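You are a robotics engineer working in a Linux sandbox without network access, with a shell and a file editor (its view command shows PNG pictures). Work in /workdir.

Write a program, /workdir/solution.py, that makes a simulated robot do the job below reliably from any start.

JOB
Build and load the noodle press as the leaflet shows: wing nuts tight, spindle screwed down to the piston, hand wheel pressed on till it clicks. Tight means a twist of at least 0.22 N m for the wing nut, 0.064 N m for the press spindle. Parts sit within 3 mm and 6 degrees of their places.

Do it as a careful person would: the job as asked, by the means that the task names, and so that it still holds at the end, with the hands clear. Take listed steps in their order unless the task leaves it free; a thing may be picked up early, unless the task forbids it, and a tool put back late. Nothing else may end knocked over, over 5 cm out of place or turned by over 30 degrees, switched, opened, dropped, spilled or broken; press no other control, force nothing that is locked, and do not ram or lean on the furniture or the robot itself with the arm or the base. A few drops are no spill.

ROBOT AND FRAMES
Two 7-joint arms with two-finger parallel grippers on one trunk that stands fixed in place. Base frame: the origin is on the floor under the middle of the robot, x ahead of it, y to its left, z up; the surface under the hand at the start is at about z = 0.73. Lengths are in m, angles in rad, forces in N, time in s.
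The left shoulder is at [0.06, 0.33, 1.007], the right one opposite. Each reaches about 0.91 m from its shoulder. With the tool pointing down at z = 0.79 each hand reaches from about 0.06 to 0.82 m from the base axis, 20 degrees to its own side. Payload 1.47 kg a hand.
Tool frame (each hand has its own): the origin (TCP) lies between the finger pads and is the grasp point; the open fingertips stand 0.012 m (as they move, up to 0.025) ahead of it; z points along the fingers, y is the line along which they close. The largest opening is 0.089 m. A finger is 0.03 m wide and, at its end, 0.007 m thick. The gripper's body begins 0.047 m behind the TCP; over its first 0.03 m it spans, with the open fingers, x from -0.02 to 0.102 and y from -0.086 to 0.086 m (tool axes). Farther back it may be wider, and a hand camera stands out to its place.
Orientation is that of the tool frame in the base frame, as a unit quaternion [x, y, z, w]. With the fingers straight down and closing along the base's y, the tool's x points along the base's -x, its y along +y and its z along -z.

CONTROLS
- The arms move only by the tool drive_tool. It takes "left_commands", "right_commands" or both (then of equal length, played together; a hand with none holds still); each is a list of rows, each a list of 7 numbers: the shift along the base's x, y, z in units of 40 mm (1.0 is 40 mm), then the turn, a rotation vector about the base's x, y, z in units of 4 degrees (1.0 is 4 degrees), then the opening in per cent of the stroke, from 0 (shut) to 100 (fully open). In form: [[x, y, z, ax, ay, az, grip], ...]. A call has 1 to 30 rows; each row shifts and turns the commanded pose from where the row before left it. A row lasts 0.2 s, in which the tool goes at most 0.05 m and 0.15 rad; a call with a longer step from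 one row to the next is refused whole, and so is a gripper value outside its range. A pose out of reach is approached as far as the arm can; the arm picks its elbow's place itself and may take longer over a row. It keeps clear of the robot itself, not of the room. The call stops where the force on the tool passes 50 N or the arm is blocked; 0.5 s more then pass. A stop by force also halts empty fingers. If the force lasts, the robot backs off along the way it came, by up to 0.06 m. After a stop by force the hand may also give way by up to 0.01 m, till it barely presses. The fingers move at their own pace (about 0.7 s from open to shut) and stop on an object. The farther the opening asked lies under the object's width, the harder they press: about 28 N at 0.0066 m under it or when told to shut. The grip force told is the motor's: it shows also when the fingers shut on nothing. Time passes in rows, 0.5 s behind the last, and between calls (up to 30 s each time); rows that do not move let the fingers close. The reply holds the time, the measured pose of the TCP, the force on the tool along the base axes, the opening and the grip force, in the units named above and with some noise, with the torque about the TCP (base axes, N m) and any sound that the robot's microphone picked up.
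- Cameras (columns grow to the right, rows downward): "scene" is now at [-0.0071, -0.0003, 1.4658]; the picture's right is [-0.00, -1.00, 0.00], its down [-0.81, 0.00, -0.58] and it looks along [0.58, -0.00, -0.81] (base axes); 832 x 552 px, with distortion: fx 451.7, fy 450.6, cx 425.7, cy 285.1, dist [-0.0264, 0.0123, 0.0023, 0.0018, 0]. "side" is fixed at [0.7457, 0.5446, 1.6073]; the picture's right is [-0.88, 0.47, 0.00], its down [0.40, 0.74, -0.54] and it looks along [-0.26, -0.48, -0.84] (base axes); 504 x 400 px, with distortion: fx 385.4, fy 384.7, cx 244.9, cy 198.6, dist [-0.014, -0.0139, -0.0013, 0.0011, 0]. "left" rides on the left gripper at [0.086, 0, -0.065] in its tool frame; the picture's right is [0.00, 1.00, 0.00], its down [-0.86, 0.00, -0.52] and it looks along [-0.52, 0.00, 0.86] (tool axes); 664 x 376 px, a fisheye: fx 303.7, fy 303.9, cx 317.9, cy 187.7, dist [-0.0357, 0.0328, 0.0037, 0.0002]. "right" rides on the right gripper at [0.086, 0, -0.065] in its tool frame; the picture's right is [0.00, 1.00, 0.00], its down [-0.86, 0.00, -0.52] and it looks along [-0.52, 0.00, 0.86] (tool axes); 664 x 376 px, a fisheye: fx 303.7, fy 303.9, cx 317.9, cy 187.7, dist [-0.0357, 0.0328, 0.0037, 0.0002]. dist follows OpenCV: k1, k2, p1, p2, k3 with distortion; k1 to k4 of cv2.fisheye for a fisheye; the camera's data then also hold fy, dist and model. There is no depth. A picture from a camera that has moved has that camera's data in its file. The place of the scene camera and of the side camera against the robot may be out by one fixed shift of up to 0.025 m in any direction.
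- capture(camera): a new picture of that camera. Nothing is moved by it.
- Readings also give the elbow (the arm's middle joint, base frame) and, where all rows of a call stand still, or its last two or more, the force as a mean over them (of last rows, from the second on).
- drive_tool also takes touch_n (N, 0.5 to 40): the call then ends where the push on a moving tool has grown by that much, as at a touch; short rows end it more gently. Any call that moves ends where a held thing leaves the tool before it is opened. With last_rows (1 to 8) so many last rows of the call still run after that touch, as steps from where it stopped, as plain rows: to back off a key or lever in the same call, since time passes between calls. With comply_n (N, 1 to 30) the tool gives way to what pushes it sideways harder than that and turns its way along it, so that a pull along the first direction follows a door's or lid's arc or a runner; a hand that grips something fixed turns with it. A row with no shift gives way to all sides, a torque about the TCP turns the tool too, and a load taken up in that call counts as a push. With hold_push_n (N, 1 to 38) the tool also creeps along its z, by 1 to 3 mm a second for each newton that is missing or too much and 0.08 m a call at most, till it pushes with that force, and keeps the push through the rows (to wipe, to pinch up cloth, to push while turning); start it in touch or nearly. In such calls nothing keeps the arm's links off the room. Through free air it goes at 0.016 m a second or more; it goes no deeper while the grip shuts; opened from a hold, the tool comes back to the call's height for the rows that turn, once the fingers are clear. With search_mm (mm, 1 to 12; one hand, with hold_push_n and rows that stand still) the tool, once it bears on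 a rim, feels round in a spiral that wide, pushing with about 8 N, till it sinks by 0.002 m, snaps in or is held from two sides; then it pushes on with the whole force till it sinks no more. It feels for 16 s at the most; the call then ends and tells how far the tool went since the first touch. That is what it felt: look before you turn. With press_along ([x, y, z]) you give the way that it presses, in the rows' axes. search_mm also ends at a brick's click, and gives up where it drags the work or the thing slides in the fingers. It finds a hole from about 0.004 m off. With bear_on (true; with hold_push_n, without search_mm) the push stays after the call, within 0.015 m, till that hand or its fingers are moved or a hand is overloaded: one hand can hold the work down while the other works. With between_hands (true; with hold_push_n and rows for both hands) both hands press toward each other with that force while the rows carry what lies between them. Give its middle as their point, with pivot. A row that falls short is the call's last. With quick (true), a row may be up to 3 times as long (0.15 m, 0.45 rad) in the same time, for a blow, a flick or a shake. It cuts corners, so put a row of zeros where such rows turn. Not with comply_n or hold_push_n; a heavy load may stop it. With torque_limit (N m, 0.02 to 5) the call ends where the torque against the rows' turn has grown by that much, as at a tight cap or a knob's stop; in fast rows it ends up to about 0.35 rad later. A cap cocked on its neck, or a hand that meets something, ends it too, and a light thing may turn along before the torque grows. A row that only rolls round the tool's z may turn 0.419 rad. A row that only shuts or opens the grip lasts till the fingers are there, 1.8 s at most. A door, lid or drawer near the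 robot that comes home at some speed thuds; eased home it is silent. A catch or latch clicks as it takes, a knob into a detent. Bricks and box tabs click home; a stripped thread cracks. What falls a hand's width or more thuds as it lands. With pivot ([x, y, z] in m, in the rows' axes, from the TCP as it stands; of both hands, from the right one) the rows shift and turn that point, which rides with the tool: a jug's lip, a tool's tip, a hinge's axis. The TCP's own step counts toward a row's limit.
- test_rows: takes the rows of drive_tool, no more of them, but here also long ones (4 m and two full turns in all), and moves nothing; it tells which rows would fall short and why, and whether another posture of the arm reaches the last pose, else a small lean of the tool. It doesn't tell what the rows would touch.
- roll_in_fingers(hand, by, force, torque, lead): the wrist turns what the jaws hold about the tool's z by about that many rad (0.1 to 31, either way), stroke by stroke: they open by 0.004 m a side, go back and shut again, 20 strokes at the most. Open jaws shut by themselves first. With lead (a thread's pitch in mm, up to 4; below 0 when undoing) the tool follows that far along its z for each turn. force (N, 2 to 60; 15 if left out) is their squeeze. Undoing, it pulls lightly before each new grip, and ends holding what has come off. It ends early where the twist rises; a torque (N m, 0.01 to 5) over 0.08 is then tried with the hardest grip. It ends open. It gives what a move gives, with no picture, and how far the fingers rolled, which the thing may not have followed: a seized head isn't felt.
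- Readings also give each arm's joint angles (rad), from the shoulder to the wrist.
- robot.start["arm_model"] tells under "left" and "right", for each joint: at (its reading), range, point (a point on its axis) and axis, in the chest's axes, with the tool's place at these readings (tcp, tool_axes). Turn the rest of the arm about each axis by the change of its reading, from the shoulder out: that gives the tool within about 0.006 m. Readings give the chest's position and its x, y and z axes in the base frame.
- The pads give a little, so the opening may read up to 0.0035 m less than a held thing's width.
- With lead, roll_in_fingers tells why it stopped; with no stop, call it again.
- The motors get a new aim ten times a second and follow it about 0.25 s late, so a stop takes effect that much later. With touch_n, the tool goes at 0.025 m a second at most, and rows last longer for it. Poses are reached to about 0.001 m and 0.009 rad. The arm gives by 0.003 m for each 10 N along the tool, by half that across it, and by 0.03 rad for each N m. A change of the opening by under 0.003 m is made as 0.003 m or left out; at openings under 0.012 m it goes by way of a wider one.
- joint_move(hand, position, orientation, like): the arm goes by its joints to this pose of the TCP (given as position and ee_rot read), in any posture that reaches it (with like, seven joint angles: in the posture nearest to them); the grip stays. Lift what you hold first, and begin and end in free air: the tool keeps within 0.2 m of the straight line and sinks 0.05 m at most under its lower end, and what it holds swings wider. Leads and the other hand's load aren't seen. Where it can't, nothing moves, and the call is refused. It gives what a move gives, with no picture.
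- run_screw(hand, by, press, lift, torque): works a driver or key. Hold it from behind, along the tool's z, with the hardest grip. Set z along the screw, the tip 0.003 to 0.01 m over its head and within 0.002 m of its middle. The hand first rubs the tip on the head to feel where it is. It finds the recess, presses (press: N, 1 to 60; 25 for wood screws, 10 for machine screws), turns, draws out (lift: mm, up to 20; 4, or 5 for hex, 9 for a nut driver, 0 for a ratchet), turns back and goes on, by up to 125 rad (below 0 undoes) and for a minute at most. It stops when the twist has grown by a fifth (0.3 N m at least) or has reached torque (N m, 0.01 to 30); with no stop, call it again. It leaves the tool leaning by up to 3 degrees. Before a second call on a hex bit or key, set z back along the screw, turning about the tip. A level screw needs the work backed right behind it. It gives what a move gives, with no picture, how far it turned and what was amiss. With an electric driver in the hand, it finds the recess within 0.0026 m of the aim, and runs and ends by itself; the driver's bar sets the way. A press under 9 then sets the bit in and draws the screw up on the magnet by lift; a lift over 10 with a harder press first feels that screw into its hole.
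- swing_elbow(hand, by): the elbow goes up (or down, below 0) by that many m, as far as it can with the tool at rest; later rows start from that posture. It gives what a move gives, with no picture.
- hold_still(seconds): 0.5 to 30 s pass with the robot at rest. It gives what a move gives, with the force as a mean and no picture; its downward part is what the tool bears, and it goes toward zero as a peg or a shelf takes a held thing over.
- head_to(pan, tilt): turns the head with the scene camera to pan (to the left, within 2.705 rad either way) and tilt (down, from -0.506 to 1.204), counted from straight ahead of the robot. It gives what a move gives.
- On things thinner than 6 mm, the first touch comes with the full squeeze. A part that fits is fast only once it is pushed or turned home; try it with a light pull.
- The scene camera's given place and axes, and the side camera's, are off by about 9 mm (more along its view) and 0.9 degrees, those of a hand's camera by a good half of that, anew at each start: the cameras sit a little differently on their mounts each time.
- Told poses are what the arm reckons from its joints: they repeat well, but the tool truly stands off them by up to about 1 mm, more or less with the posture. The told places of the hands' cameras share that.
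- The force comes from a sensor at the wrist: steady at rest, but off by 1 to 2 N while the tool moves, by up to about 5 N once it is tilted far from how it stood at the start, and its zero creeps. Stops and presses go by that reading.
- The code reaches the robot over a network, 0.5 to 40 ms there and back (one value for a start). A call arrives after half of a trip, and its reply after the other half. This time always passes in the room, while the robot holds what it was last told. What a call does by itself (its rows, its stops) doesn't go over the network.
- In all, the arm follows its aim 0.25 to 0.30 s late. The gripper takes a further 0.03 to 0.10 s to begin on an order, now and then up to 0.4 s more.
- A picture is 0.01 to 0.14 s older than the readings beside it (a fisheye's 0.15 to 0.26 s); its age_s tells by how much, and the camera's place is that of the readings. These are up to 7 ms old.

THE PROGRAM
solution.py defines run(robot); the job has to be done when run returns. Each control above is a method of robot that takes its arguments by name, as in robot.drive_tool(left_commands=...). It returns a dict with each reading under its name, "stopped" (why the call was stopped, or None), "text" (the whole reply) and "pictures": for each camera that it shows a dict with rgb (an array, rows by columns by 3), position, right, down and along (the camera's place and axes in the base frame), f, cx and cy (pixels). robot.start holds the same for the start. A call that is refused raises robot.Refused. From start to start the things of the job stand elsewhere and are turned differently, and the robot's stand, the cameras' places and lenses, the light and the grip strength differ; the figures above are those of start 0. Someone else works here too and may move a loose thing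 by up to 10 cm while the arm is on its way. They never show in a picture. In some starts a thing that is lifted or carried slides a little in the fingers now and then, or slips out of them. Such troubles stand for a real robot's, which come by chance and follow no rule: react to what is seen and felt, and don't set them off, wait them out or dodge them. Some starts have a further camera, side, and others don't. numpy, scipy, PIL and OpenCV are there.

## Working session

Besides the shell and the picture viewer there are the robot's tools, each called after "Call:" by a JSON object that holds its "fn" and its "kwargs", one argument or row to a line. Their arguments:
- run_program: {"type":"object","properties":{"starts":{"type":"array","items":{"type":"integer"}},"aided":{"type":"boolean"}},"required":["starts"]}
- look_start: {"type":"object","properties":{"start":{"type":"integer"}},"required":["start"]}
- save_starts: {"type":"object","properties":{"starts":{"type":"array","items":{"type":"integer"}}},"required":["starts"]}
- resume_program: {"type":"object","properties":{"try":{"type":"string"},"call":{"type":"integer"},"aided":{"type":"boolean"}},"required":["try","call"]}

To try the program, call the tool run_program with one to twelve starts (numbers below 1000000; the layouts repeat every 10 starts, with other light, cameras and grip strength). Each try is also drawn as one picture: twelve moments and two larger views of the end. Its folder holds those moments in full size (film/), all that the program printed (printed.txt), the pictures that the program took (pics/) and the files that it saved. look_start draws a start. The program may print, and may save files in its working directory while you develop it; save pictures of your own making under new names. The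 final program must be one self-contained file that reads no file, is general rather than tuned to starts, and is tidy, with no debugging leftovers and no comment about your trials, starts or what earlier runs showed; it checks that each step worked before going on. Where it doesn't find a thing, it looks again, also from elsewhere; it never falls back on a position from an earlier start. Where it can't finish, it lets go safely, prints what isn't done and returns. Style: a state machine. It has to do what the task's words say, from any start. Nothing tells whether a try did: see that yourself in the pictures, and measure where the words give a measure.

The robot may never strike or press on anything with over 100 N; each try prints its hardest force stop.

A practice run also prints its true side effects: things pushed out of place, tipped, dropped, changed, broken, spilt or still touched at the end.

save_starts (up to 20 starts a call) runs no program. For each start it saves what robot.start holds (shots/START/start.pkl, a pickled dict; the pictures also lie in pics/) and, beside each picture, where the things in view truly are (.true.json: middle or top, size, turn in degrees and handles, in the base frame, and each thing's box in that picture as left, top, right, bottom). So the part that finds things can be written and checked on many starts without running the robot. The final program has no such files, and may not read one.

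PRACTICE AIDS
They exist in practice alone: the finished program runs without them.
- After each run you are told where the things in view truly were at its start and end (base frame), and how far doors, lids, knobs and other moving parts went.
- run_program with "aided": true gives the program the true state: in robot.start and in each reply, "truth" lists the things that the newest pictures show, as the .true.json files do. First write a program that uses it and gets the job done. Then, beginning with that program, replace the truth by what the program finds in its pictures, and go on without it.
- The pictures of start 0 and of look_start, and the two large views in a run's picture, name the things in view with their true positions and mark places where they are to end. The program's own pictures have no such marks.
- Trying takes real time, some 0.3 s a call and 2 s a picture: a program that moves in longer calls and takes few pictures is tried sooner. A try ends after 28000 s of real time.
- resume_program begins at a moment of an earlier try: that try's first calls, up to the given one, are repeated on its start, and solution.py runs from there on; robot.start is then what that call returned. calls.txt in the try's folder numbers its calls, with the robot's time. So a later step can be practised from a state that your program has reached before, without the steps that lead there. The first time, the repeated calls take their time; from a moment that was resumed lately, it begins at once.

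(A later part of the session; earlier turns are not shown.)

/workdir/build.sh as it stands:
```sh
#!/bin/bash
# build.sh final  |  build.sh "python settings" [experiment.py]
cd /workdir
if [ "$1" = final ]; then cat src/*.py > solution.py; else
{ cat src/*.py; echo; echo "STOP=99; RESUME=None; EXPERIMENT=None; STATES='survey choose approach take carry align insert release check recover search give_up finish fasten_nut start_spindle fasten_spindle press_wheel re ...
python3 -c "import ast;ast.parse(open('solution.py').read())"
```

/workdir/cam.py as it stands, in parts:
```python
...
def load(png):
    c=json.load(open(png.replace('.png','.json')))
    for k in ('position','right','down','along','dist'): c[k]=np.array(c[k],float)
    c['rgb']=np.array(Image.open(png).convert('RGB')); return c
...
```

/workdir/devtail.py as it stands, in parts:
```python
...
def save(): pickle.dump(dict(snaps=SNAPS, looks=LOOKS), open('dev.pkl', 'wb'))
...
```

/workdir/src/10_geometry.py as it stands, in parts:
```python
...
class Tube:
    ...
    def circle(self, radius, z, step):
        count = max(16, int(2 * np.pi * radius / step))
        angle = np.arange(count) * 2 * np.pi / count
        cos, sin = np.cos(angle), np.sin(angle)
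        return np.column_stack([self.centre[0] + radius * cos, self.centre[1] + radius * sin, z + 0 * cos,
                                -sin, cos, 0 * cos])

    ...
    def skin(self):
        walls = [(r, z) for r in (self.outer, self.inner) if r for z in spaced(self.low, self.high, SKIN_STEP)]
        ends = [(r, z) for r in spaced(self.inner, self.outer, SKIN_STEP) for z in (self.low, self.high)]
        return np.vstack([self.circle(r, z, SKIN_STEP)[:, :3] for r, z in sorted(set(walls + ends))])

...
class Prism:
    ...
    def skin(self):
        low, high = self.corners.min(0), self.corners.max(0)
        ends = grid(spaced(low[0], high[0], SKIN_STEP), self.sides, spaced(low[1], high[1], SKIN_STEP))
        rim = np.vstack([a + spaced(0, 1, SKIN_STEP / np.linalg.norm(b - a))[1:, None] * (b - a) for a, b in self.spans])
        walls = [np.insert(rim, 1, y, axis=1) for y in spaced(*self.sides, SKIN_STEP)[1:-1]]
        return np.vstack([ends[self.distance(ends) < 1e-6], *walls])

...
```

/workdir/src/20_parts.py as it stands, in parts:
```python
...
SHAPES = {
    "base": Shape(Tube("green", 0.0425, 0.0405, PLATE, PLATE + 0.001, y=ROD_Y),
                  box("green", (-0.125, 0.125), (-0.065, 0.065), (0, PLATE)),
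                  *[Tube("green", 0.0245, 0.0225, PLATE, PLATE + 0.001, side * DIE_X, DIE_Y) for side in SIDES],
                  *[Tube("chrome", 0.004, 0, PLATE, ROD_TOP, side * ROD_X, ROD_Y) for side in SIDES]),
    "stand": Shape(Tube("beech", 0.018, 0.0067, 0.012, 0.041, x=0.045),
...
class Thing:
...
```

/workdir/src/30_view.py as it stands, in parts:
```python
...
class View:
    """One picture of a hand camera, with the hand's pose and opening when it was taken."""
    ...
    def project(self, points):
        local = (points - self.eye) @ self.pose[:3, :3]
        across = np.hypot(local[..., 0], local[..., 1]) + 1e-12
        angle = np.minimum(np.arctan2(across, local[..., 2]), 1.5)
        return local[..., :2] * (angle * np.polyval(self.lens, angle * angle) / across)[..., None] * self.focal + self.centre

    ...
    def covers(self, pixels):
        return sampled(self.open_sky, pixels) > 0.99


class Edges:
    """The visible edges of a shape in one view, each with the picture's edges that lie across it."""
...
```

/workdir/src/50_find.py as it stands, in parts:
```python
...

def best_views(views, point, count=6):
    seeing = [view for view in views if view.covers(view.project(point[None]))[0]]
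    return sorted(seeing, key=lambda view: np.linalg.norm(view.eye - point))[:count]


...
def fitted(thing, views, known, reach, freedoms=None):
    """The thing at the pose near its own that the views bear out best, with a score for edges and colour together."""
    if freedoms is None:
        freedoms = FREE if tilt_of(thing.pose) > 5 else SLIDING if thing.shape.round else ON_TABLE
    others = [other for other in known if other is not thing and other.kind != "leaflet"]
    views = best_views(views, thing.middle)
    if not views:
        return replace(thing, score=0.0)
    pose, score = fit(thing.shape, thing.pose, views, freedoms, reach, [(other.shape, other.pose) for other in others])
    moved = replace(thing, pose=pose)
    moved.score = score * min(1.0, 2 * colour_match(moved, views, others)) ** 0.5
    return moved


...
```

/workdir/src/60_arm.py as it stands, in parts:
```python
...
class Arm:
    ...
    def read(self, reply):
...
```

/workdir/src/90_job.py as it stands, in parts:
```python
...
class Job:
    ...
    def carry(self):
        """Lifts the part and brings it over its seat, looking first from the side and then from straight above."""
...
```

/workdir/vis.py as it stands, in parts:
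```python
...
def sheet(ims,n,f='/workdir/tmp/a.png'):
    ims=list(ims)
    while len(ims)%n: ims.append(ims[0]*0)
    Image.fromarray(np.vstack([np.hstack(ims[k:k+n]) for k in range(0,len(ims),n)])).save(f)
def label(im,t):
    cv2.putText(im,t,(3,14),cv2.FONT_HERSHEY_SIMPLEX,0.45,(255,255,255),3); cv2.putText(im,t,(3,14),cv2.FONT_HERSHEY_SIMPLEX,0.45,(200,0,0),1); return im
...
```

```bash
cd /workdir && cat runs/008_start0/log.txt | cut -c1-260; ls runs/008_start0 runs/008_start0/pics | head -80; tail -5 runs/008_start0/calls.txt
```

```text
survey [0] bowl #0
  #1 t7  r n30  [0.349, -0.3709, 1.0736] F [0.3, -0.1, 0.0] T [0.01, 0.02, 0.0] w 0.0889 0.0 q7 0.541  right joints allow a turn about the tool's z of: [4.189, -4.887]
  #2 t13  r n27  [0.2981, -0.4984, 1.0979] F [-0.03, -0.1, 0.03] T [0.01, 0.04, -0.02] w 0.0889 0.0 q7 2.871  right joints allow a turn about the tool's z of: [1.745, -6.283]
  #3 t15  l n8  [0.3998, 0.2198, 0.9806] F [0.21, -0.18, -0.05] T [0.03, 0.02, -0.02] w 0.0889 0.1 q7 -2.496  left joints allow a turn about the tool's z of: [0.524, -5.76]
  #4 capture
  #5 t17  l n10  [0.4504, -0.0001, 0.9802] F [0.33, -0.24, 0.15] T [-0.03, 0.05, -0.01] w 0.0889 0.1 q7 -2.224  left joints allow a turn about the tool's z of: [0.873, -5.411]
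  #6 capture
  #7 t20  l n8  [0.6197, 0.0207, 0.98] F [0.12, 0.22, 0.21] T [-0.06, -0.04, -0.01] w 0.0889 0.0 q7 -2.517  left joints allow a turn about the tool's z of: [0.524, -5.934]
  #8 capture
  #9 t22  l n11  [0.66, 0.2803, 0.9804] F [-0.33, 0.42, -0.24] T [0.0, -0.05, 0.0] w 0.0889 0.0 q7 -2.63  left joints allow a turn about the tool's z of: [0.524, -6.109]
  #10 capture
  #11 t25  l n12  [0.6004, 0.15, 0.9803] F [-0.22, -0.07, -0.15] T [0.01, -0.02, -0.01] w 0.0889 0.1 q7 -1.344  left joints allow a turn about the tool's z of: [1.745, -4.887]
  #12 capture
  #13 t29  l n17  [0.6797, 0.0192, 0.9805] F [-0.54, 0.42, 0.37] T [-0.04, -0.07, -0.01] w 0.0889 0.2 q7 -0.08  left joints allow a turn about the tool's z of: [3.665, -3.491]
  #14 capture
  #15 t32  l n11  [0.7197, 0.2793, 0.9802] F [-0.68, 0.94, 0.09] T [-0.09, -0.08, -0.06] w 0.0889 0.1 q7 -0.173  left joints allow a turn about the tool's z of: [3.142, -3.665]
  #16 capture
  #17 t35  l n12  [0.4199, 0.2203, 0.98] F [-0.96, 0.82, -0.18] T [-0.07, -0.06, -0.04] w 0.0889 0.0 q7 0.862  left joints allow a turn about the tool's z of: [4.189, -3.491]
  #18 capture
  #19 t39  l n18  [0.5505, 0.3206, 0.9808] F [0.02, -0.03, -0.12] T [0.0, 0.01, -0.01] w 0.0889 0.1 q7 1.367  left joints allow a turn about the tool's z of: [4.363, -2.269]
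  #20 capture
  #21 t42  l n9  [0.6001, 0.5006, 0.9801] F [0.07, 0.16, 0.0] T [0.0, 0.02, -0.01] w 0.0889 0.0 q7 0.862  left joints allow a turn about the tool's z of: [4.014, -2.443]
  #22 capture
  #23 t45  l n13  [0.3004, 0.5009, 1.1004] F [-0.59, -0.26, 0.01] T [0.06, 0.01, 0.0] w 0.0889 0.1 q7 0.435  left joints allow a turn about the tool's z of: [4.538, -4.712]
  #24 t52  r n30  [0.3577, -0.3363, 1.0291] F [-0.1, -0.1, 0.5] T [0.0, -0.01, 0.0] w 0.0889 0.1 q7 -0.044  right joints allow a turn about the tool's z of: [4.712, -4.363]
  #25 t58  r n25  [0.4016, -0.2173, 0.9779] F [-0.13, 0.22, -0.04] T [0.01, -0.04, 0.0] w 0.0889 0.1 q7 -2.302  right joints allow a turn about the tool's z of: [5.585, -1.745]
  #26 capture
  #27 t61  r n10  [0.4499, -0.0001, 0.9797] F [-0.01, 0.26, 0.19] T [0.01, -0.01, -0.01] w 0.0889 0.0 q7 -2.346  right joints allow a turn about the tool's z of: [5.934, -0.698]
  #28 capture
  #29 t63  r n8  [0.6201, -0.0204, 0.9798] F [0.37, -0.09, 0.2] T [0.04, 0.0, 0.0] w 0.0889 0.1 q7 -2.686  right joints allow a turn about the tool's z of: [5.934, -0.349]
  #30 capture
  #31 t66  r n11  [0.6603, -0.2802, 0.9806] F [0.0, -0.19, 0.14] T [0.0, -0.04, -0.01] w 0.0889 0.1 q7 -2.808  right joints allow a turn about the tool's z of: [6.109, -0.349]
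  #32 capture
  #33 t69  r n12  [0.6001, -0.1501, 0.9801] F [-0.17, 0.14, 0.08] T [0.02, -0.02, -0.01] w 0.0889 0.0 q7 -1.588  right joints allow a turn about the tool's z of: [4.887, -1.571]
  #34 capture
  #35 t73  r n17  [0.6799, -0.0197, 0.9803] F [0.13, -0.06, 0.13] T [-0.01, 0.0, -0.02] w 0.0889 0.1 q7 -0.424  right joints allow a turn about the tool's z of: [3.491, -3.665]
  #36 capture
  #37 t76  r n11  [0.7199, -0.28, 0.9801] F [0.16, -0.46, -0.02] T [0.04, 0.05, 0.03] w 0.0889 0.1 q7 -0.527  right joints allow a turn about the tool's z of: [3.665, -3.142]
  #38 capture
  #39 t79  r n12  [0.4201, -0.2197, 0.9804] F [-0.49, -0.14, -0.2] T [0.05, 0.03, 0.02] w 0.0889 0.1 q7 -0.372  right joints allow a turn about the tool's z of: [1.571, -3.142]
  #40 capture
  #41 t83  r n18  [0.5505, -0.3202, 0.98] F [-0.16, -0.19, 0.16] T [0.01, -0.04, -0.01] w 0.0889 0.0 q7 0.836  right joints allow a turn about the tool's z of: [2.443, -4.363]
  #42 capture
  #43 t85  r n9  [0.6005, -0.5002, 0.9801] F [-0.12, -0.37, -0.05] T [0.0, -0.06, 0.0] w 0.0889 0.1 q7 0.607  right joints allow a turn about the tool's z of: [2.618, -4.014]
  #44 capture
  #45 t88  r n13  [0.3003, -0.4994, 1.1] F [-0.71, -0.19, 0.15] T [0.05, -0.04, -0.01] w 0.0889 0.1 q7 -0.578  right joints allow a turn about the tool's z of: [4.712, -2.793]
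  found [('leaflet', 0.0), ('base', 0.58), ('stand', 0.59), ('yoke', 0.65), ('bridge', 0.66), ('bowl', 0.69), ('sieve', 0.58), ('brass die', 0.63), ('copper die', 0.64), ('black die', 0.65), ('wheel', 0.65), ('seal', 0.59), ('barrel', 0.61), ('long pillar', 0.
choose [0] bowl #45
  PLAN bowl direct True left cost 0.8 (0.7 0.0 0.1) w 0.006 lean -0 tip [  0. -40.  17.] drop 0.0 | sw12 r-19 s0.427 | sw12 r17 s0.433 cpu 0.3
approach [0] bowl #45
  #46 t124  l n22  [0.539, 0.136, 0.8406] F [-0.08, 0.28, -0.36] T [-0.06, -0.05, -0.02] w 0.0277 0.1 q7 -0.34  left joints allow a turn about the tool's z of: [2.967, -4.014]
  #47 capture
    fit bowl 0.77 d [-0.67 -0.2   0.  ] rot [0. 0. 0.] at [0.5799, 0.1785, 0.73]
take [0] bowl #47
  #48 t126  l n5  [0.5416, 0.1399, 0.8163] F [-0.15, 0.6, -0.21] T [-0.07, -0.02, -0.02] w 0.0277 0.0 q7 -0.367  left joints allow a turn about the tool's z of: [2.967, -4.014]
  #49 t128  l n11 {'touch_n': 3.5} [0.5475, 0.1466, 0.7724] F [0.3, 0.5, 0.2] T [-0.08, 0.05, 0.0] w 0.0277 0.1 q7 -0.412  left joints allow a turn about the tool's z of: [3.316, -4.014]
  #50 t130  l n4  [0.5475, 0.1465, 0.7726] F [0.26, 0.53, 0.19] T [-0.08, 0.05, 0.0] w 0.0277 0.1 q7 -0.412  left joints allow a turn about the tool's z of: [3.316, -4.014]
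  #51 capture
    fit bowl 0.73 d [-0.15 -0.19  0.18] rot [ 0.   0.  -0.5] at [0.5797, 0.1783, 0.7302]
  #52 t131  l n4  [0.5475, 0.1466, 0.7714] F [-0.01, 0.67, -0.03] T [-0.09, 0.0, -0.02] w 0.0277 0.1 q7 -0.419  left joints allow a turn about the tool's z of: [3.316, -4.189]
  #53 t133  l n3  [0.5469, 0.1467, 0.7718] F [0.12, 0.89, 0.05] T [-0.1, -0.07, -0.04] w 0.0062 27.4 q7 -0.417  left joints allow a turn about the tool's z of: [3.316, -4.189]
carry [0] bowl #53
  #54 t135  l n8  [0.5472, 0.1469, 0.8068] F [-0.53, 0.65, -0.73] T [-0.15, -0.04, -0.03] w 0.0062 27.5 q7 -0.394  left joints allow a turn about the tool's z of: [2.967, -4.014]
  #55 t139  l n16  [0.4071, 0.0204, 0.8327] F [-0.01, 0.3, -1.23] T [-0.12, -0.01, -0.01] w 0.0062 27.4 q7 0.339  left joints allow a turn about the tool's z of: [3.491, -3.491]
  #56 capture
  #57 t141  l n8  [0.4331, 0.0053, 0.818] F [0.01, 0.39, -1.29] T [-0.1, 0.01, -0.01] w 0.0062 27.7 q7 0.274  left joints allow a turn about the tool's z of: [3.491, -3.491]
  #58 capture
align [0] bowl #58
    fit base 0.00 d [0. 0. 0.] rot [0. 0. 0.] at [0.4565, 0.0312, 0.73]
  TROUBLE the base is no longer where it was
recover [0] bowl #58
give_up [0] bowl #58
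runs/008_start0:
calls.txt
dev.pkl
film
film.png
log.txt
pics
printed.txt
solution.py

runs/008_start0/pics:
000_left.json
000_left.png
000_right.json
000_right.png
000_scene.json
000_scene.png
000_side.json
000_side.png
006_left.json
006_left.png
008_left.json
008_left.png
011_left.json
011_left.png
013_left.json
013_left.png
016_left.json
016_left.png
018_left.json
018_left.png
021_left.json
021_left.png
023_left.json
023_left.png
026_left.json
026_left.png
028_left.json
028_left.png
035_right.json
035_right.png
037_right.json
037_right.png
039_right.json
039_right.png
042_right.json
042_right.png
044_right.json
044_right.png
047_right.json
047_right.png
049_right.json
049_right.png
052_right.json
052_right.png
054_right.json
054_right.png
057_right.json
057_right.png
061_left.json
061_left.png
065_left.json
065_left.png
072_left.json
072_left.png
074_left.json
074_left.png
54 134.9 s drive_tool
55 138.7 s drive_tool
56 138.8 s capture
57 141.0 s drive_tool
58 141.0 s capture
```

View /workdir/runs/008_start0/film.png

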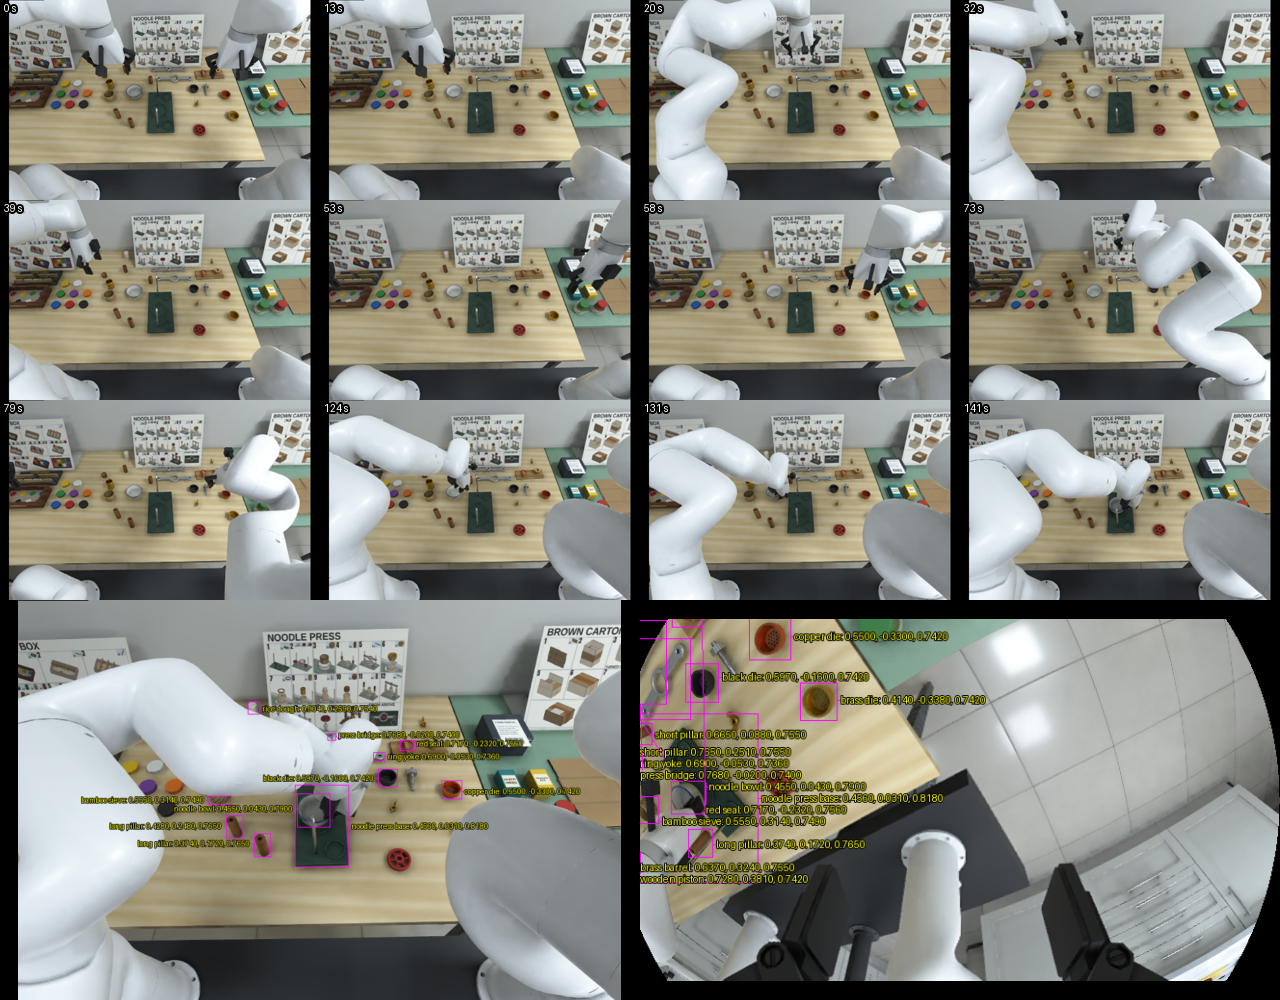

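```bash
cd /workdir && cat mont.py; cat runs/008_start0/pics/074_left.json; python3 - <<'E'
from PIL import Image
import numpy as np
ims=[np.array(Image.open(f'runs/008_start0/pics/{n}_left.png').convert('RGB'))[::-1,::-1] for n in ('061','065','072','074')]
Image.fromarray(np.vstack([np.hstack(ims[:2]),np.hstack(ims[2:])])).save('tmp/a.png')
E
head -12 runs/008_start0/calls.txt
```

```text
import sys
from PIL import Image, ImageDraw
out=sys.argv[1]; cols=int(sys.argv[2]); sc=float(sys.argv[3]); fs=sys.argv[4:]
ims=[Image.open(f).convert('RGB') for f in fs]
ims=[i.resize((int(i.width*sc),int(i.height*sc)),Image.LANCZOS) for i in ims]
w=max(i.width for i in ims);h=max(i.height for i in ims)
W=Image.new('RGB',(w*cols,h*((len(ims)+cols-1)//cols)))
for k,i in enumerate(ims):
    ImageDraw.Draw(i).text((3,3),fs[k].split('/')[-1],fill=(255,0,255))
    W.paste(i,((k%cols)*w,(k//cols)*h))
W.save(out)
{"position": [0.5022, -0.0485, 0.8814], "right": [-0.4782, -0.8524, -0.2113], "down": [-0.7999, 0.3235, 0.5054], "along": [-0.3625, 0.4107, -0.8366], "f": 303.7, "cx": 317.9, "cy": 187.7, "fy": 303.9, "dist": [-0.0357, 0.0328, 0.0037, 0.0002], "model": "fisheye", "age_s": 0.171}1 6.6 s drive_tool
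2 12.6 s drive_tool
3 14.7 s drive_tool
4 14.7 s capture
5 17.3 s drive_tool
6 17.3 s capture
7 19.5 s drive_tool
8 19.6 s capture
9 22.4 s drive_tool
10 22.4 s capture
11 25.4 s drive_tool
12 25.4 s capture
```

View /workdir/tmp/a.png

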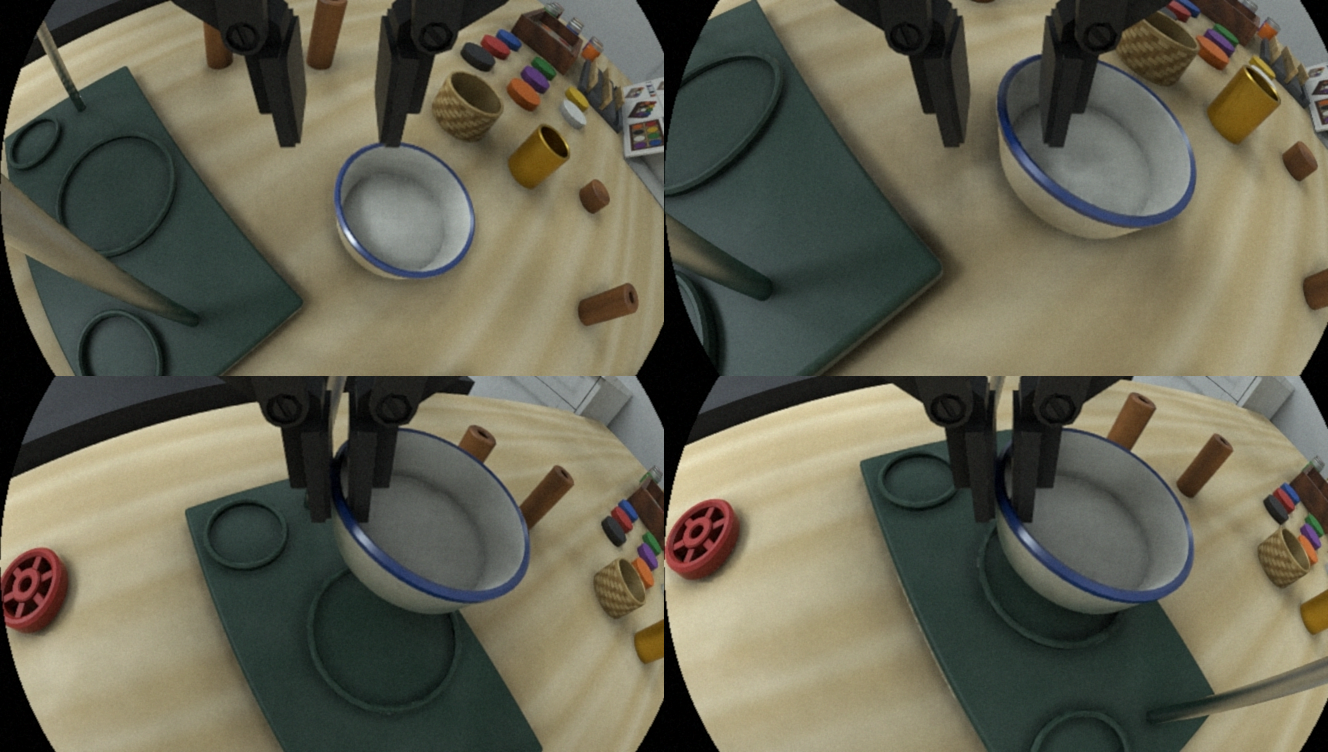

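```bash
cd /workdir && python3 - <<'E'
import re
p='src/50_find.py'; s=open(p).read()
s=s.replace('''def best_views(views, point, count=6):
    seeing = [view for view in views if view.covers(view.project(point[None]))[0]]
    return sorted(seeing, key=lambda view: np.linalg.norm(view.eye - point))[:count]
''','''def best_views(views, thing, count=6):
    points = thing.skin[::17]
    seeing = [view for view in views if view.covers(view.project(points)).mean() > 0.15]
    return sorted(seeing, key=lambda view: np.linalg.norm(view.eye - thing.middle))[:count]
''')
s=s.replace("best_views(views, thing.middle)","best_views(views, thing)")
open(p,'w').write(s)
E
cat >> vis.py <<'E'
def looks(run):
    d=pickle.load(open(f'/workdir/runs/{run}/dev.pkl','rb')); out={}
    fs=[f for f in sorted(glob.glob(f'/workdir/runs/{run}/pics/*.json'),key=lambda f:int(f.split('/')[-1].split('_')[0])) if 'true' not in f and f.endswith(('left.json','right.json'))]
    js=[json.load(open(f)) for f in fs]; P=np.array([j['position'] for j in js]); at=0
    for L in d['looks']:
        k=at+int(np.argmax(np.linalg.norm(P[at:]-carry(L['tool'],(0.086,0,-0.065)),axis=1)<0.0006)); at=k+1
        L['file']=fs[k]; L['pic']=js[k]; out[L['n']]=L
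    return out
def lview(L):
    p=dict(L['pic']); p['rgb']=np.array(Image.open(L['file'][:-4]+'png').convert('RGB'))
    return View(p,L['tool'],L['opening'],L['mount'])
def lthings(L): return [Thing(k,p) for k,p in L['things']]
def overlay(L,kinds=None,scale=1):
    v=lview(L); im=cv2.resize((255*(v.rgb/255)**0.8).astype(np.uint8),None,fx=scale,fy=scale,interpolation=cv2.INTER_CUBIC); T=lthings(L)
    items=[(t.shape,t.pose,False) for t in T if (kinds is None or t.kind in kinds) and t.kind!='leaflet']
    if L['held'] is not None: items.append((SHAPES[L['kind']],L['tool']@L['held'],True))
    for sh,po,he in items:
        e=Edges(v,sh,po,[(s,p) for s,p,_ in items if p is not po],0,he)
        for p in (e.pixels+0.5)*scale-0.5: cv2.circle(im,(int(p[0]*16),int(p[1]*16)),10,(255,0,255) if he else (0,255,255),-1,cv2.LINE_AA,4)
    return label(np.ascontiguousarray(im[::-1,::-1]),f"#{L['n']} {L['state']} {L['kind']}")
E
cat > ov.py <<'E'
# ov.py run n1 n2 ... : overlays ; no n -> list
exec(open('/workdir/vis.py').read())
run=sys.argv[1]; Ls=looks(run)
if len(sys.argv)==2: print([(n,L['state'],L['kind']) for n,L in Ls.items() if L['state']!='survey'])
else:
    ns=[int(a) for a in sys.argv[2:] if a.isdigit()]; raw='raw' in sys.argv
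    sheet([overlay(Ls[n],[] if raw else None,2 if len(ns)==1 else 1) for n in ns],2 if len(ns)>1 else 1)
E
python3 ov.py 008_start0; sed -i "s/extra = \[l for l in r\['text'\].split('\\\\n') if not l.startswith(('left_', 'right_', 'time', 'chest', 'head', 'stopped'))\]/extra = [l for l in r['text'].split('\\\\n') if not l.startswith(('left_', 'right_', 'time', 'chest', 'head', 'stopped')) and 'joints allow' not in l]/" devtail.py; grep -n "extra =" devtail.py
./build.sh "STOP=15; RESUME=['008_start0']"
(timeout 400 top -b -d 20 -w 200 | grep -E "python|load aver" > tmp/top.txt &)
```

```text
[(47, 'approach', 'bowl'), (51, 'take', 'bowl'), (56, 'carry', 'bowl'), (58, 'carry', 'bowl')]
22:                extra = [l for l in r['text'].split('\n') if not l.startswith(('left_', 'right_', 'time', 'chest', 'head', 'stopped')) and 'joints allow' not in l]
```

Call:
{"fn": "resume_program", "kwargs": {
  "try": "008_start0",
  "call": 45
}}

```text
start 0: the program ran to its end; ended at 200 s after 68 calls; force stops 0; side effects: np middle is still touched; picture: runs/009_start0/film.png
truly, at the start (base frame, m): noodle press base middle [0.456, 0.031, 0.818], turned 1.0 degrees; noodle bowl middle [0.58, 0.177, 0.744], turned -83.0 degrees; bamboo sieve middle [0.555, 0.314, 0.749], turned -61.0 degrees; short pillar middle [0.665, 0.088, 0.755], turned -99.0 degrees; long pillar middle [0.428, 0.248, 0.765], turned -55.0 degrees; short pillar middle [0.765, 0.251, 0.755], turned 142.0 degrees; long pillar middle [0.374, 0.172, 0.765], turned 70.0 degrees; ring yoke middle [0.69, -0.053, 0.736], turned -90.0 degrees; press bridge middle [0.768, -0.02, 0.74], turned -90.0 degrees; brass die middle [0.414, -0.338, 0.742], turned 101.0 degrees; copper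 die middle [0.55, -0.33, 0.742], turned 149.0 degrees; black die middle [0.597, -0.16, 0.742], turned 90.0 degrees; red seal middle [0.717, -0.232, 0.756], turned -87.0 degrees; brass barrel middle [0.637, 0.324, 0.755], turned 178.0 degrees; rice dough middle [0.904, 0.259, 0.754], turned -66.0 degrees; wooden piston middle [0.728, 0.381, 0.742], turned 96.0 degrees
truly, at the end (base frame, m): noodle press base middle [0.456, 0.031, 0.818], turned 1.0 degrees; noodle bowl middle [0.457, 0.044, 0.758], turned -67.0 degrees; bamboo sieve middle [0.555, 0.314, 0.749], turned -61.0 degrees; short pillar middle [0.665, 0.088, 0.755], turned -99.0 degrees; long pillar middle [0.428, 0.248, 0.765], turned -55.0 degrees; short pillar middle [0.765, 0.251, 0.755], turned 142.0 degrees; long pillar middle [0.374, 0.172, 0.765], turned 70.0 degrees; ring yoke middle [0.69, -0.053, 0.736], turned -90.0 degrees; press bridge middle [0.768, -0.02, 0.74], turned -90.0 degrees; brass die middle [0.414, -0.338, 0.742], turned 101.0 degrees; copper die middle [0.369, -0.004, 0.76], turned -152.0 degrees; black die middle [0.597, -0.16, 0.742], turned 90.0 degrees; red seal middle [0.717, -0.232, 0.756], turned -87.0 degrees; brass barrel middle [0.637, 0.324, 0.755], turned 178.0 degrees; rice dough middle [0.904, 0.259, 0.754], turned -66.0 degrees; wooden piston middle [0.728, 0.381, 0.742], turned 96.0 degrees
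copper die: the part does not go into its seat
Not done: copper die, black die, sieve, short pillar, short pillar, yoke, brass die, seal, barrel, dough, piston, long pillar, long pillar, bridge, wing nut, wing nut, spindle, wheel
done 1 t 199.7 cpu 2
```

```bash
cd /workdir; cut -c1-220 runs/009_start0/log.txt; cat tmp/top.txt | cut -c1-150 | head -30; python3 ov.py 009_start0; ls runs/009_start0/pics; tail -3 runs/009_start0/calls.txt
```

```text
choose [0] bowl #45
  PLAN bowl direct True left cost 0.8 (0.7 0.0 0.1) w 0.006 lean -0 tip [  0. -40.  17.] drop 0.0 | sw12 r-19 s0.427 | sw12 r17 s0.433 cpu 0.4
approach [0] bowl #45
  #46 t94  l n22  [0.5391, 0.1361, 0.8407] F [0.09, 0.31, -0.44] T [-0.06, -0.03, -0.01] w 0.0277 0.1 q7 -0.344 
  #47 capture
    fit bowl 0.77 d [-0.63 -0.35  0.  ] rot [0. 0. 0.] at [0.5799, 0.1784, 0.73]
take [0] bowl #47
  #48 t96  l n5  [0.5416, 0.1393, 0.8159] F [-0.17, 0.44, -0.47] T [-0.06, -0.05, -0.02] w 0.0277 0.0 q7 -0.368 
  #49 t99  l n11 {'touch_n': 3.5} [0.5475, 0.1463, 0.7718] F [-0.1, 0.3, -0.2] T [-0.03, -0.01, -0.01] w 0.0277 0.0 q7 -0.422 
  #50 t100  l n4  [0.5474, 0.1463, 0.7719] F [0.02, 0.28, -0.21] T [-0.03, 0.0, -0.01] w 0.0277 0.0 q7 -0.422 
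  #51 capture
    fit bowl 0.72 d [-0.12  0.06  0.39] rot [ 0.    0.   -0.45] at [0.5798, 0.1784, 0.7304]
  #52 t102  l n3  [0.5475, 0.1464, 0.772] F [0.2, 0.69, -0.05] T [-0.04, -0.07, -0.01] w 0.0062 27.7 q7 -0.421 
carry [0] bowl #52
  #53 t104  l n8  [0.5473, 0.1466, 0.8065] F [-0.14, 0.49, -1.16] T [-0.11, 0.01, -0.02] w 0.0062 27.9 q7 -0.398 
  #54 t108  l n16  [0.4073, 0.0204, 0.8332] F [-0.21, 0.26, -1.05] T [-0.11, -0.03, -0.03] w 0.0062 27.7 q7 0.351 
  #55 capture
  #56 t110  l n8  [0.4344, 0.0057, 0.818] F [-0.2, 0.65, -1.55] T [-0.13, -0.03, -0.02] w 0.0062 28.1 q7 0.271 
  #57 capture
align [0] bowl #57
    fit base 0.57 d [0.23 0.74 1.29] rot [ 0.    0.   -0.02] at [0.4567, 0.032, 0.7313]
    inhand 0.68 d [-0.1   0.    0.22] rot [-0.67 -0.06  0.08] y 1.86
insert [0] bowl #57
  #58 t112  l n5  [0.4349, 0.0077, 0.7931] F [0.06, 0.48, -0.99] T [-0.12, 0.03, 0.0] w 0.0062 27.6 q7 0.258 
  #59 t114  l n11 {'touch_n': 3.5} [0.4348, 0.0067, 0.7859] F [-0.4, 0.6, 0.3] T [-0.09, -0.04, -0.02] w 0.0062 27.7 q7 0.265 stopped in row 11 (left hand): the force on the tool changed by as muc
    height 0.9 drop 0.0
release [0] bowl #59
  #60 t116  l n3  [0.4348, 0.0066, 0.7859] F [-0.13, 0.67, 0.04] T [-0.11, -0.01, -0.02] w 0.0148 0.1 q7 0.265 
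  #61 t118  l n10  [0.4298, -0.0026, 0.8349] F [-0.21, 0.4, -0.11] T [-0.06, -0.03, -0.02] w 0.0148 0.2 q7 0.307 
  #62 capture
check [0] bowl #62
    fit bowl 0.69 d [0.48 0.96 0.  ] rot [0. 0. 0.] at [0.4568, 0.0462, 0.7433]
choose [1] copper die #62
  PLAN copper die direct True right cost 1.2 (0.8 0.0 0.3) w 0.052 lean -7 tip [ 0.  0. 13.] drop 0.0 | sw7 r-0 s0.379 | sw7 r15 s0.342 cpu 0.2
approach [1] copper die #62
  #63 t124  l n25  [0.3001, 0.5002, 1.0995] F [-0.13, 0.3, -0.13] T [-0.02, 0.0, -0.01] w 0.0148 0.0 q7 0.597 
  #64 t129  r n19  [0.5375, -0.3293, 0.8358] F [0.04, -0.01, -0.26] T [0.03, -0.02, 0.01] w 0.0741 0.0 q7 -0.646 
  #65 capture
    fit copper die 0.68 d [-0.43 -0.08  0.  ] rot [0. 0. 0.] at [0.5492, -0.3293, 0.73]
take [1] copper die #65
  #66 t130  r n5  [0.5406, -0.3292, 0.8113] F [-0.12, -0.35, -0.2] T [0.06, -0.03, 0.01] w 0.0741 0.1 q7 -0.679 
  #67 t133  r n11 {'touch_n': 3.5} [0.5469, -0.3295, 0.7662] F [-0.3, -0.2, -0.1] T [0.03, -0.03, 0.0] w 0.0741 0.1 q7 -0.745 
  #68 t134  r n4  [0.5468, -0.3294, 0.7663] F [-0.32, -0.19, -0.06] T [0.01, -0.02, -0.01] w 0.0741 0.0 q7 -0.745 
  #69 capture
    fit copper die 0.69 d [ 0.1  -0.1   0.48] rot [0.   0.   0.13] at [0.5493, -0.3294, 0.7305]
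  #70 t136  r n3  [0.5468, -0.3294, 0.7663] F [-0.48, -0.21, 0.12] T [0.09, -0.04, 0.01] w 0.0511 28.1 q7 -0.75 
carry [1] copper die #70
  #71 t138  r n8  [0.5465, -0.3288, 0.801] F [-0.29, -0.42, -1.61] T [0.07, 0.0, 0.0] w 0.0511 27.6 q7 -0.686 
  #72 t142  r n18  [0.3532, -0.0292, 0.8284] F [-0.54, -0.19, -1.5] T [0.05, -0.04, 0.0] w 0.0511 28.2 q7 -0.871 
  #73 capture
  #74 t145  r n8  [0.3676, -0.002, 0.8135] F [-0.05, -0.1, -1.76] T [0.09, -0.04, 0.0] w 0.0511 27.8 q7 -0.871 
  #75 capture
align [1] copper die #75
    fit base 0.60 d [-0.78 -1.77 -2.17] rot [0.   0.   0.43] at [0.456, 0.0302, 0.7291]
    inhand 0.73 d [-0.28  0.    0.2 ] rot [-0.13 -0.81  0.06] y 0.06
insert [1] copper die #75
  #76 t146  r n5  [0.3671, -0.0052, 0.7849] F [-0.26, -0.28, -1.6] T [0.06, -0.03, 0.0] w 0.0511 27.9 q7 -0.956 
  #77 t149  r n11 {'touch_n': 3.5} [0.3673, -0.0055, 0.7802] F [-0.4, -0.5, 0.0] T [0.08, -0.03, 0.0] w 0.0511 28.1 q7 -0.969 stopped in row 8 (right hand): the force on the tool changed by as muc
  #78 t150  r n4  [0.3674, -0.0047, 0.7847] F [-0.29, -0.35, -1.54] T [0.08, -0.05, 0.0] w 0.0511 27.6 q7 -0.953 
  #79 t152  r n11 {'touch_n': 3.5} [0.3675, -0.0046, 0.7805] F [-0.1, -0.5, -0.4] T [0.08, 0.02, 0.01] w 0.0511 27.8 q7 -0.963 stopped in row 7 (right hand): the force on the tool changed by as muc
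  #80 t153  r n4  [0.3673, -0.0042, 0.7849] F [-0.39, -0.48, -1.48] T [0.1, -0.03, 0.01] w 0.0511 28.1 q7 -0.941 
  #81 t154  r n11 {'touch_n': 3.5} [0.3673, -0.0047, 0.7836] F [-0.1, -1.2, -0.4] T [0.07, -0.02, 0.0] w 0.0511 27.4 q7 -0.944 stopped in row 3 (right hand): the force on the tool changed by as muc
  #82 t156  r n4  [0.3657, -0.0037, 0.7854] F [-0.22, -0.3, -1.5] T [0.07, -0.01, 0.01] w 0.0511 28.0 q7 -0.942 
  #83 t157  r n12 {'touch_n': 3.5} [0.3664, -0.0043, 0.7833] F [-0.3, -0.8, -1.3] T [0.03, -0.02, 0.01] w 0.0511 28.1 q7 -0.949 stopped in row 5 (right hand): the force on the tool changed by as muc
  #84 t158  r n4  [0.3655, -0.0043, 0.7851] F [-0.42, -0.4, -1.23] T [0.05, -0.04, 0.0] w 0.0511 28.3 q7 -0.942 
  #85 t161  r n12 {'touch_n': 3.5} [0.3663, -0.0049, 0.7802] F [0.6, -1.0, -0.1] T [0.06, -0.05, 0.0] w 0.0511 27.0 q7 -0.958 stopped in row 8 (right hand): the force on the tool changed by as muc
  #86 t162  r n4  [0.365, -0.0053, 0.7851] F [0.43, -0.45, -0.88] T [0.05, -0.05, -0.01] w 0.0511 28.0 q7 -0.944 
  #87 t164  r n12 {'touch_n': 3.5} [0.3661, -0.0057, 0.7802] F [0.8, -0.5, 0.8] T [0.02, -0.03, -0.01] w 0.0511 28.1 q7 -0.96 stopped in row 8 (right hand): the force on the tool changed by as muc
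  #88 t166  r n4  [0.366, -0.0061, 0.7851] F [-0.17, -0.57, -1.42] T [0.08, -0.02, 0.0] w 0.0511 27.9 q7 -0.946 
  #89 t168  r n12 {'touch_n': 3.5} [0.366, -0.0061, 0.7802] F [-0.5, -0.4, 0.4] T [0.06, -0.1, -0.01] w 0.0511 27.5 q7 -0.956 stopped in row 8 (right hand): the force on the tool changed by as muc
  #90 t169  r n4  [0.369, -0.005, 0.7852] F [-0.54, -0.56, -1.41] T [0.09, -0.06, 0.0] w 0.0511 28.1 q7 -0.946 
  #91 t170  r n12 {'touch_n': 3.5} [0.3688, -0.005, 0.7844] F [-1.1, -0.6, -0.3] T [0.09, -0.07, 0.0] w 0.0511 27.9 q7 -0.948 stopped in row 3 (right hand): the force on the tool changed by as muc
  #92 t171  r n4  [0.3688, -0.0043, 0.7849] F [-0.65, -0.64, -1.29] T [0.09, -0.07, 0.0] w 0.0511 28.0 q7 -0.944 
  #93 t173  r n11 {'touch_n': 3.5} [0.3687, -0.0044, 0.7846] F [-0.8, -1.2, -0.3] T [0.07, -0.03, 0.0] w 0.0511 28.2 q7 -0.944 stopped in row 3 (right hand): the force on the tool changed by as muc
  #94 t174  r n4  [0.3674, -0.0028, 0.7851] F [-0.43, -0.57, -1.06] T [0.06, -0.07, -0.01] w 0.0511 27.5 q7 -0.929 
  #95 t175  r n12 {'touch_n': 3.5} [0.3675, -0.0031, 0.7848] F [-0.3, -1.3, -0.3] T [0.07, -0.04, -0.01] w 0.0511 27.7 q7 -0.929 stopped in row 3 (right hand): the force on the tool changed by as muc
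  #96 t176  r n4  [0.3667, -0.0024, 0.7857] F [-0.16, -0.56, -0.76] T [0.05, -0.11, -0.02] w 0.0511 27.7 q7 -0.934 
  #97 t177  r n12 {'touch_n': 3.5} [0.3666, -0.0032, 0.785] F [-0.4, -1.2, -0.4] T [0.02, -0.05, -0.01] w 0.0511 27.8 q7 -0.935 stopped in row 3 (right hand): the force on the tool changed by as muc
  #98 t179  r n4  [0.3666, -0.0026, 0.7855] F [-0.4, -0.98, -0.58] T [0.06, -0.06, -0.01] w 0.0511 27.8 q7 -0.93 
  #99 t180  r n12 {'touch_n': 3.5} [0.3664, -0.0029, 0.7853] F [-0.4, -0.6, -1.0] T [0.06, -0.07, 0.0] w 0.0511 27.9 q7 -0.93 stopped in row 3 (right hand): the force on the tool changed by as muc
  #100 t181  r n4  [0.3652, -0.004, 0.7847] F [0.01, -1.17, -0.77] T [0.03, -0.02, 0.01] w 0.0511 27.7 q7 -0.93 
  #101 t182  r n11 {'touch_n': 3.5} [0.3649, -0.004, 0.785] F [0.3, -1.2, -0.1] T [0.03, -0.04, 0.0] w 0.0511 27.9 q7 -0.929 stopped in row 4 (right hand): the force on the tool changed by as muc
  #102 t184  r n4  [0.365, -0.0041, 0.7848] F [0.14, -0.81, -0.1] T [0.08, -0.06, -0.01] w 0.0511 28.0 q7 -0.93 
  #103 t185  r n11 {'touch_n': 3.5} [0.3647, -0.0044, 0.7851] F [0.4, -0.3, 0.2] T [0.05, -0.05, -0.01] w 0.0511 28.3 q7 -0.929 stopped in row 4 (right hand): the force on the tool changed by as muc
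  #104 t186  r n4  [0.3649, -0.0065, 0.7852] F [0.36, -0.06, -0.71] T [0.06, -0.07, 0.0] w 0.0511 28.0 q7 -0.932 
  #105 t188  r n12 {'touch_n': 3.5} [0.3652, -0.0061, 0.7848] F [1.0, 0.3, -0.8] T [0.05, -0.1, -0.01] w 0.0511 27.6 q7 -0.932 stopped in row 4 (right hand): the force on the tool changed by as muc
  #106 t189  r n4  [0.3652, -0.0066, 0.785] F [0.45, 1.25, -0.05] T [0.09, -0.03, -0.01] w 0.0511 28.0 q7 -0.93 
  #107 t191  r n12 {'touch_n': 3.5} [0.3663, -0.0061, 0.7829] F [2.2, 1.9, -0.5] T [0.09, -0.11, 0.0] w 0.0511 26.4 q7 -0.935 stopped in row 6 (right hand): the force on the tool changed by as muc
  #108 t192  r n4  [0.3653, -0.0084, 0.7852] F [-0.24, 0.36, 0.33] T [0.02, -0.05, -0.01] w 0.0511 27.9 q7 -0.932 
  #109 t194  r n12 {'touch_n': 3.5} [0.3662, -0.0072, 0.7836] F [0.5, -0.1, -0.7] T [0.08, -0.06, 0.0] w 0.0511 27.8 q7 -0.935 stopped in row 6 (right hand): the force on the tool changed by as muc
  #110 t195  r n4  [0.3669, -0.0072, 0.7852] F [-0.39, -0.32, -1.71] T [0.08, -0.07, -0.01] w 0.0511 28.0 q7 -0.932 
  #111 t197  r n12 {'touch_n': 3.5} [0.3671, -0.0068, 0.7833] F [-0.5, 1.4, -0.8] T [0.04, -0.11, 0.0] w 0.0511 26.9 q7 -0.935 stopped in row 6 (right hand): the force on the tool changed by as muc
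  #112 t198  r n4  [0.3683, -0.0072, 0.7844] F [-1.26, 0.25, -1.15] T [0.02, -0.05, -0.02] w 0.0511 26.7 q7 -0.935 
  #113 t200  r n11 {'touch_n': 3.5} [0.3682, -0.0062, 0.7836] F [-1.1, -0.1, -0.5] T [0.08, -0.03, -0.01] w 0.0511 27.1 q7 -0.934 stopped in row 4 (right hand): the force on the tool changed by as muc
  TROUBLE the part does not go into its seat
recover [1] copper die #113
give_up [1] copper die #113
top - 12:48:08 up  1:31,  0 users,  load average: 0.06, 0.48, 0.87
  440 root      20   0   36864  20836   5556 S   0.0   0.5   0:17.26 python3.13
top - 12:48:28 up  1:31,  0 users,  load average: 0.04, 0.45, 0.85
  440 root      20   0   36864  20840   5556 S   0.4   0.5   0:17.35 python3.13
top - 12:48:48 up  1:31,  0 users,  load average: 0.03, 0.42, 0.83
 2616 agent     20   0  423328  98868  50800 S   2.2   2.4   0:00.44 python3.13
  440 root      20   0   36864  20840   5556 S   0.3   0.5   0:17.42 python3.13
 2613 agent     20   0   18280  14360   8644 S   0.1   0.4   0:00.03 python3.13
top - 12:49:08 up  1:32,  0 users,  load average: 0.02, 0.39, 0.81
  440 root      20   0   36864  20840   5556 S   0.4   0.5   0:17.51 python3.13
 2616 agent     20   0  423328  98868  50800 S   0.0   2.4   0:00.45 python3.13
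 2613 agent     20   0   18280  14360   8644 S   0.0   0.4   0:00.03 python3.13
top - 12:49:28 up  1:32,  0 users,  load average: 0.01, 0.36, 0.80
  440 root      20   0   36864  20840   5556 S   0.4   0.5   0:17.59 python3.13
 2616 agent     20   0  423328  98868  50800 S   0.1   2.4   0:00.47 python3.13
 2613 agent     20   0   18280  14360   8644 S   0.0   0.4   0:00.03 python3.13
top - 12:49:48 up  1:32,  0 users,  load average: 0.01, 0.34, 0.78
  440 root      20   0   36864  20840   5556 S   0.4   0.5   0:17.67 python3.13
 2616 agent     20   0  423328  98868  50800 S   0.1   2.4   0:00.49 python3.13
 2613 agent     20   0   18280  14360   8644 S   0.0   0.4   0:00.03 python3.13
top - 12:50:08 up  1:33,  0 users,  load average: 0.01, 0.32, 0.76
  440 root      20   0   36864  20840   5556 S   0.4   0.5   0:17.75 python3.13
 2616 agent     20   0  423328  98868  50800 S   0.0   2.4   0:00.50 python3.13
 2613 agent     20   0   18280  14360   8644 S   0.0   0.4   0:00.03 python3.13
top - 12:50:28 up  1:33,  0 users,  load average: 0.00, 0.30, 0.74
  440 root      20   0   36864  20840   5556 S   0.4   0.5   0:17.84 python3.13
 2616 agent     20   0  423328  98868  50800 S   0.0   2.4   0:00.51 python3.13
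 2613 agent     20   0   18280  14360   8644 S   0.0   0.4   0:00.03 python3.13
top - 12:50:48 up  1:33,  0 users,  load average: 0.00, 0.28, 0.73
  440 root      20   0   36864  20840   5556 S   0.3   0.5   0:17.91 python3.13
[(47, 'approach', 'bowl'), (51, 'take', 'bowl'), (55, 'carry', 'bowl'), (57, 'carry', 'bowl'), (62, 'release', 'bowl'), (65, 'approach', 'copper die'), (69, 'take', 'copper die'), (73, 'carry', 'copper die'), (75, 'carry', 'copper die')]
062_left.json
062_left.png
067_left.json
067_left.png
072_left.json
072_left.png
074_left.json
074_left.png
080_left.json
080_left.png
084_right.json
084_right.png
089_right.json
089_right.png
094_right.json
094_right.png
096_right.json
096_right.png
111 196.9 s drive_tool
112 198.3 s drive_tool
113 199.7 s drive_tool
```

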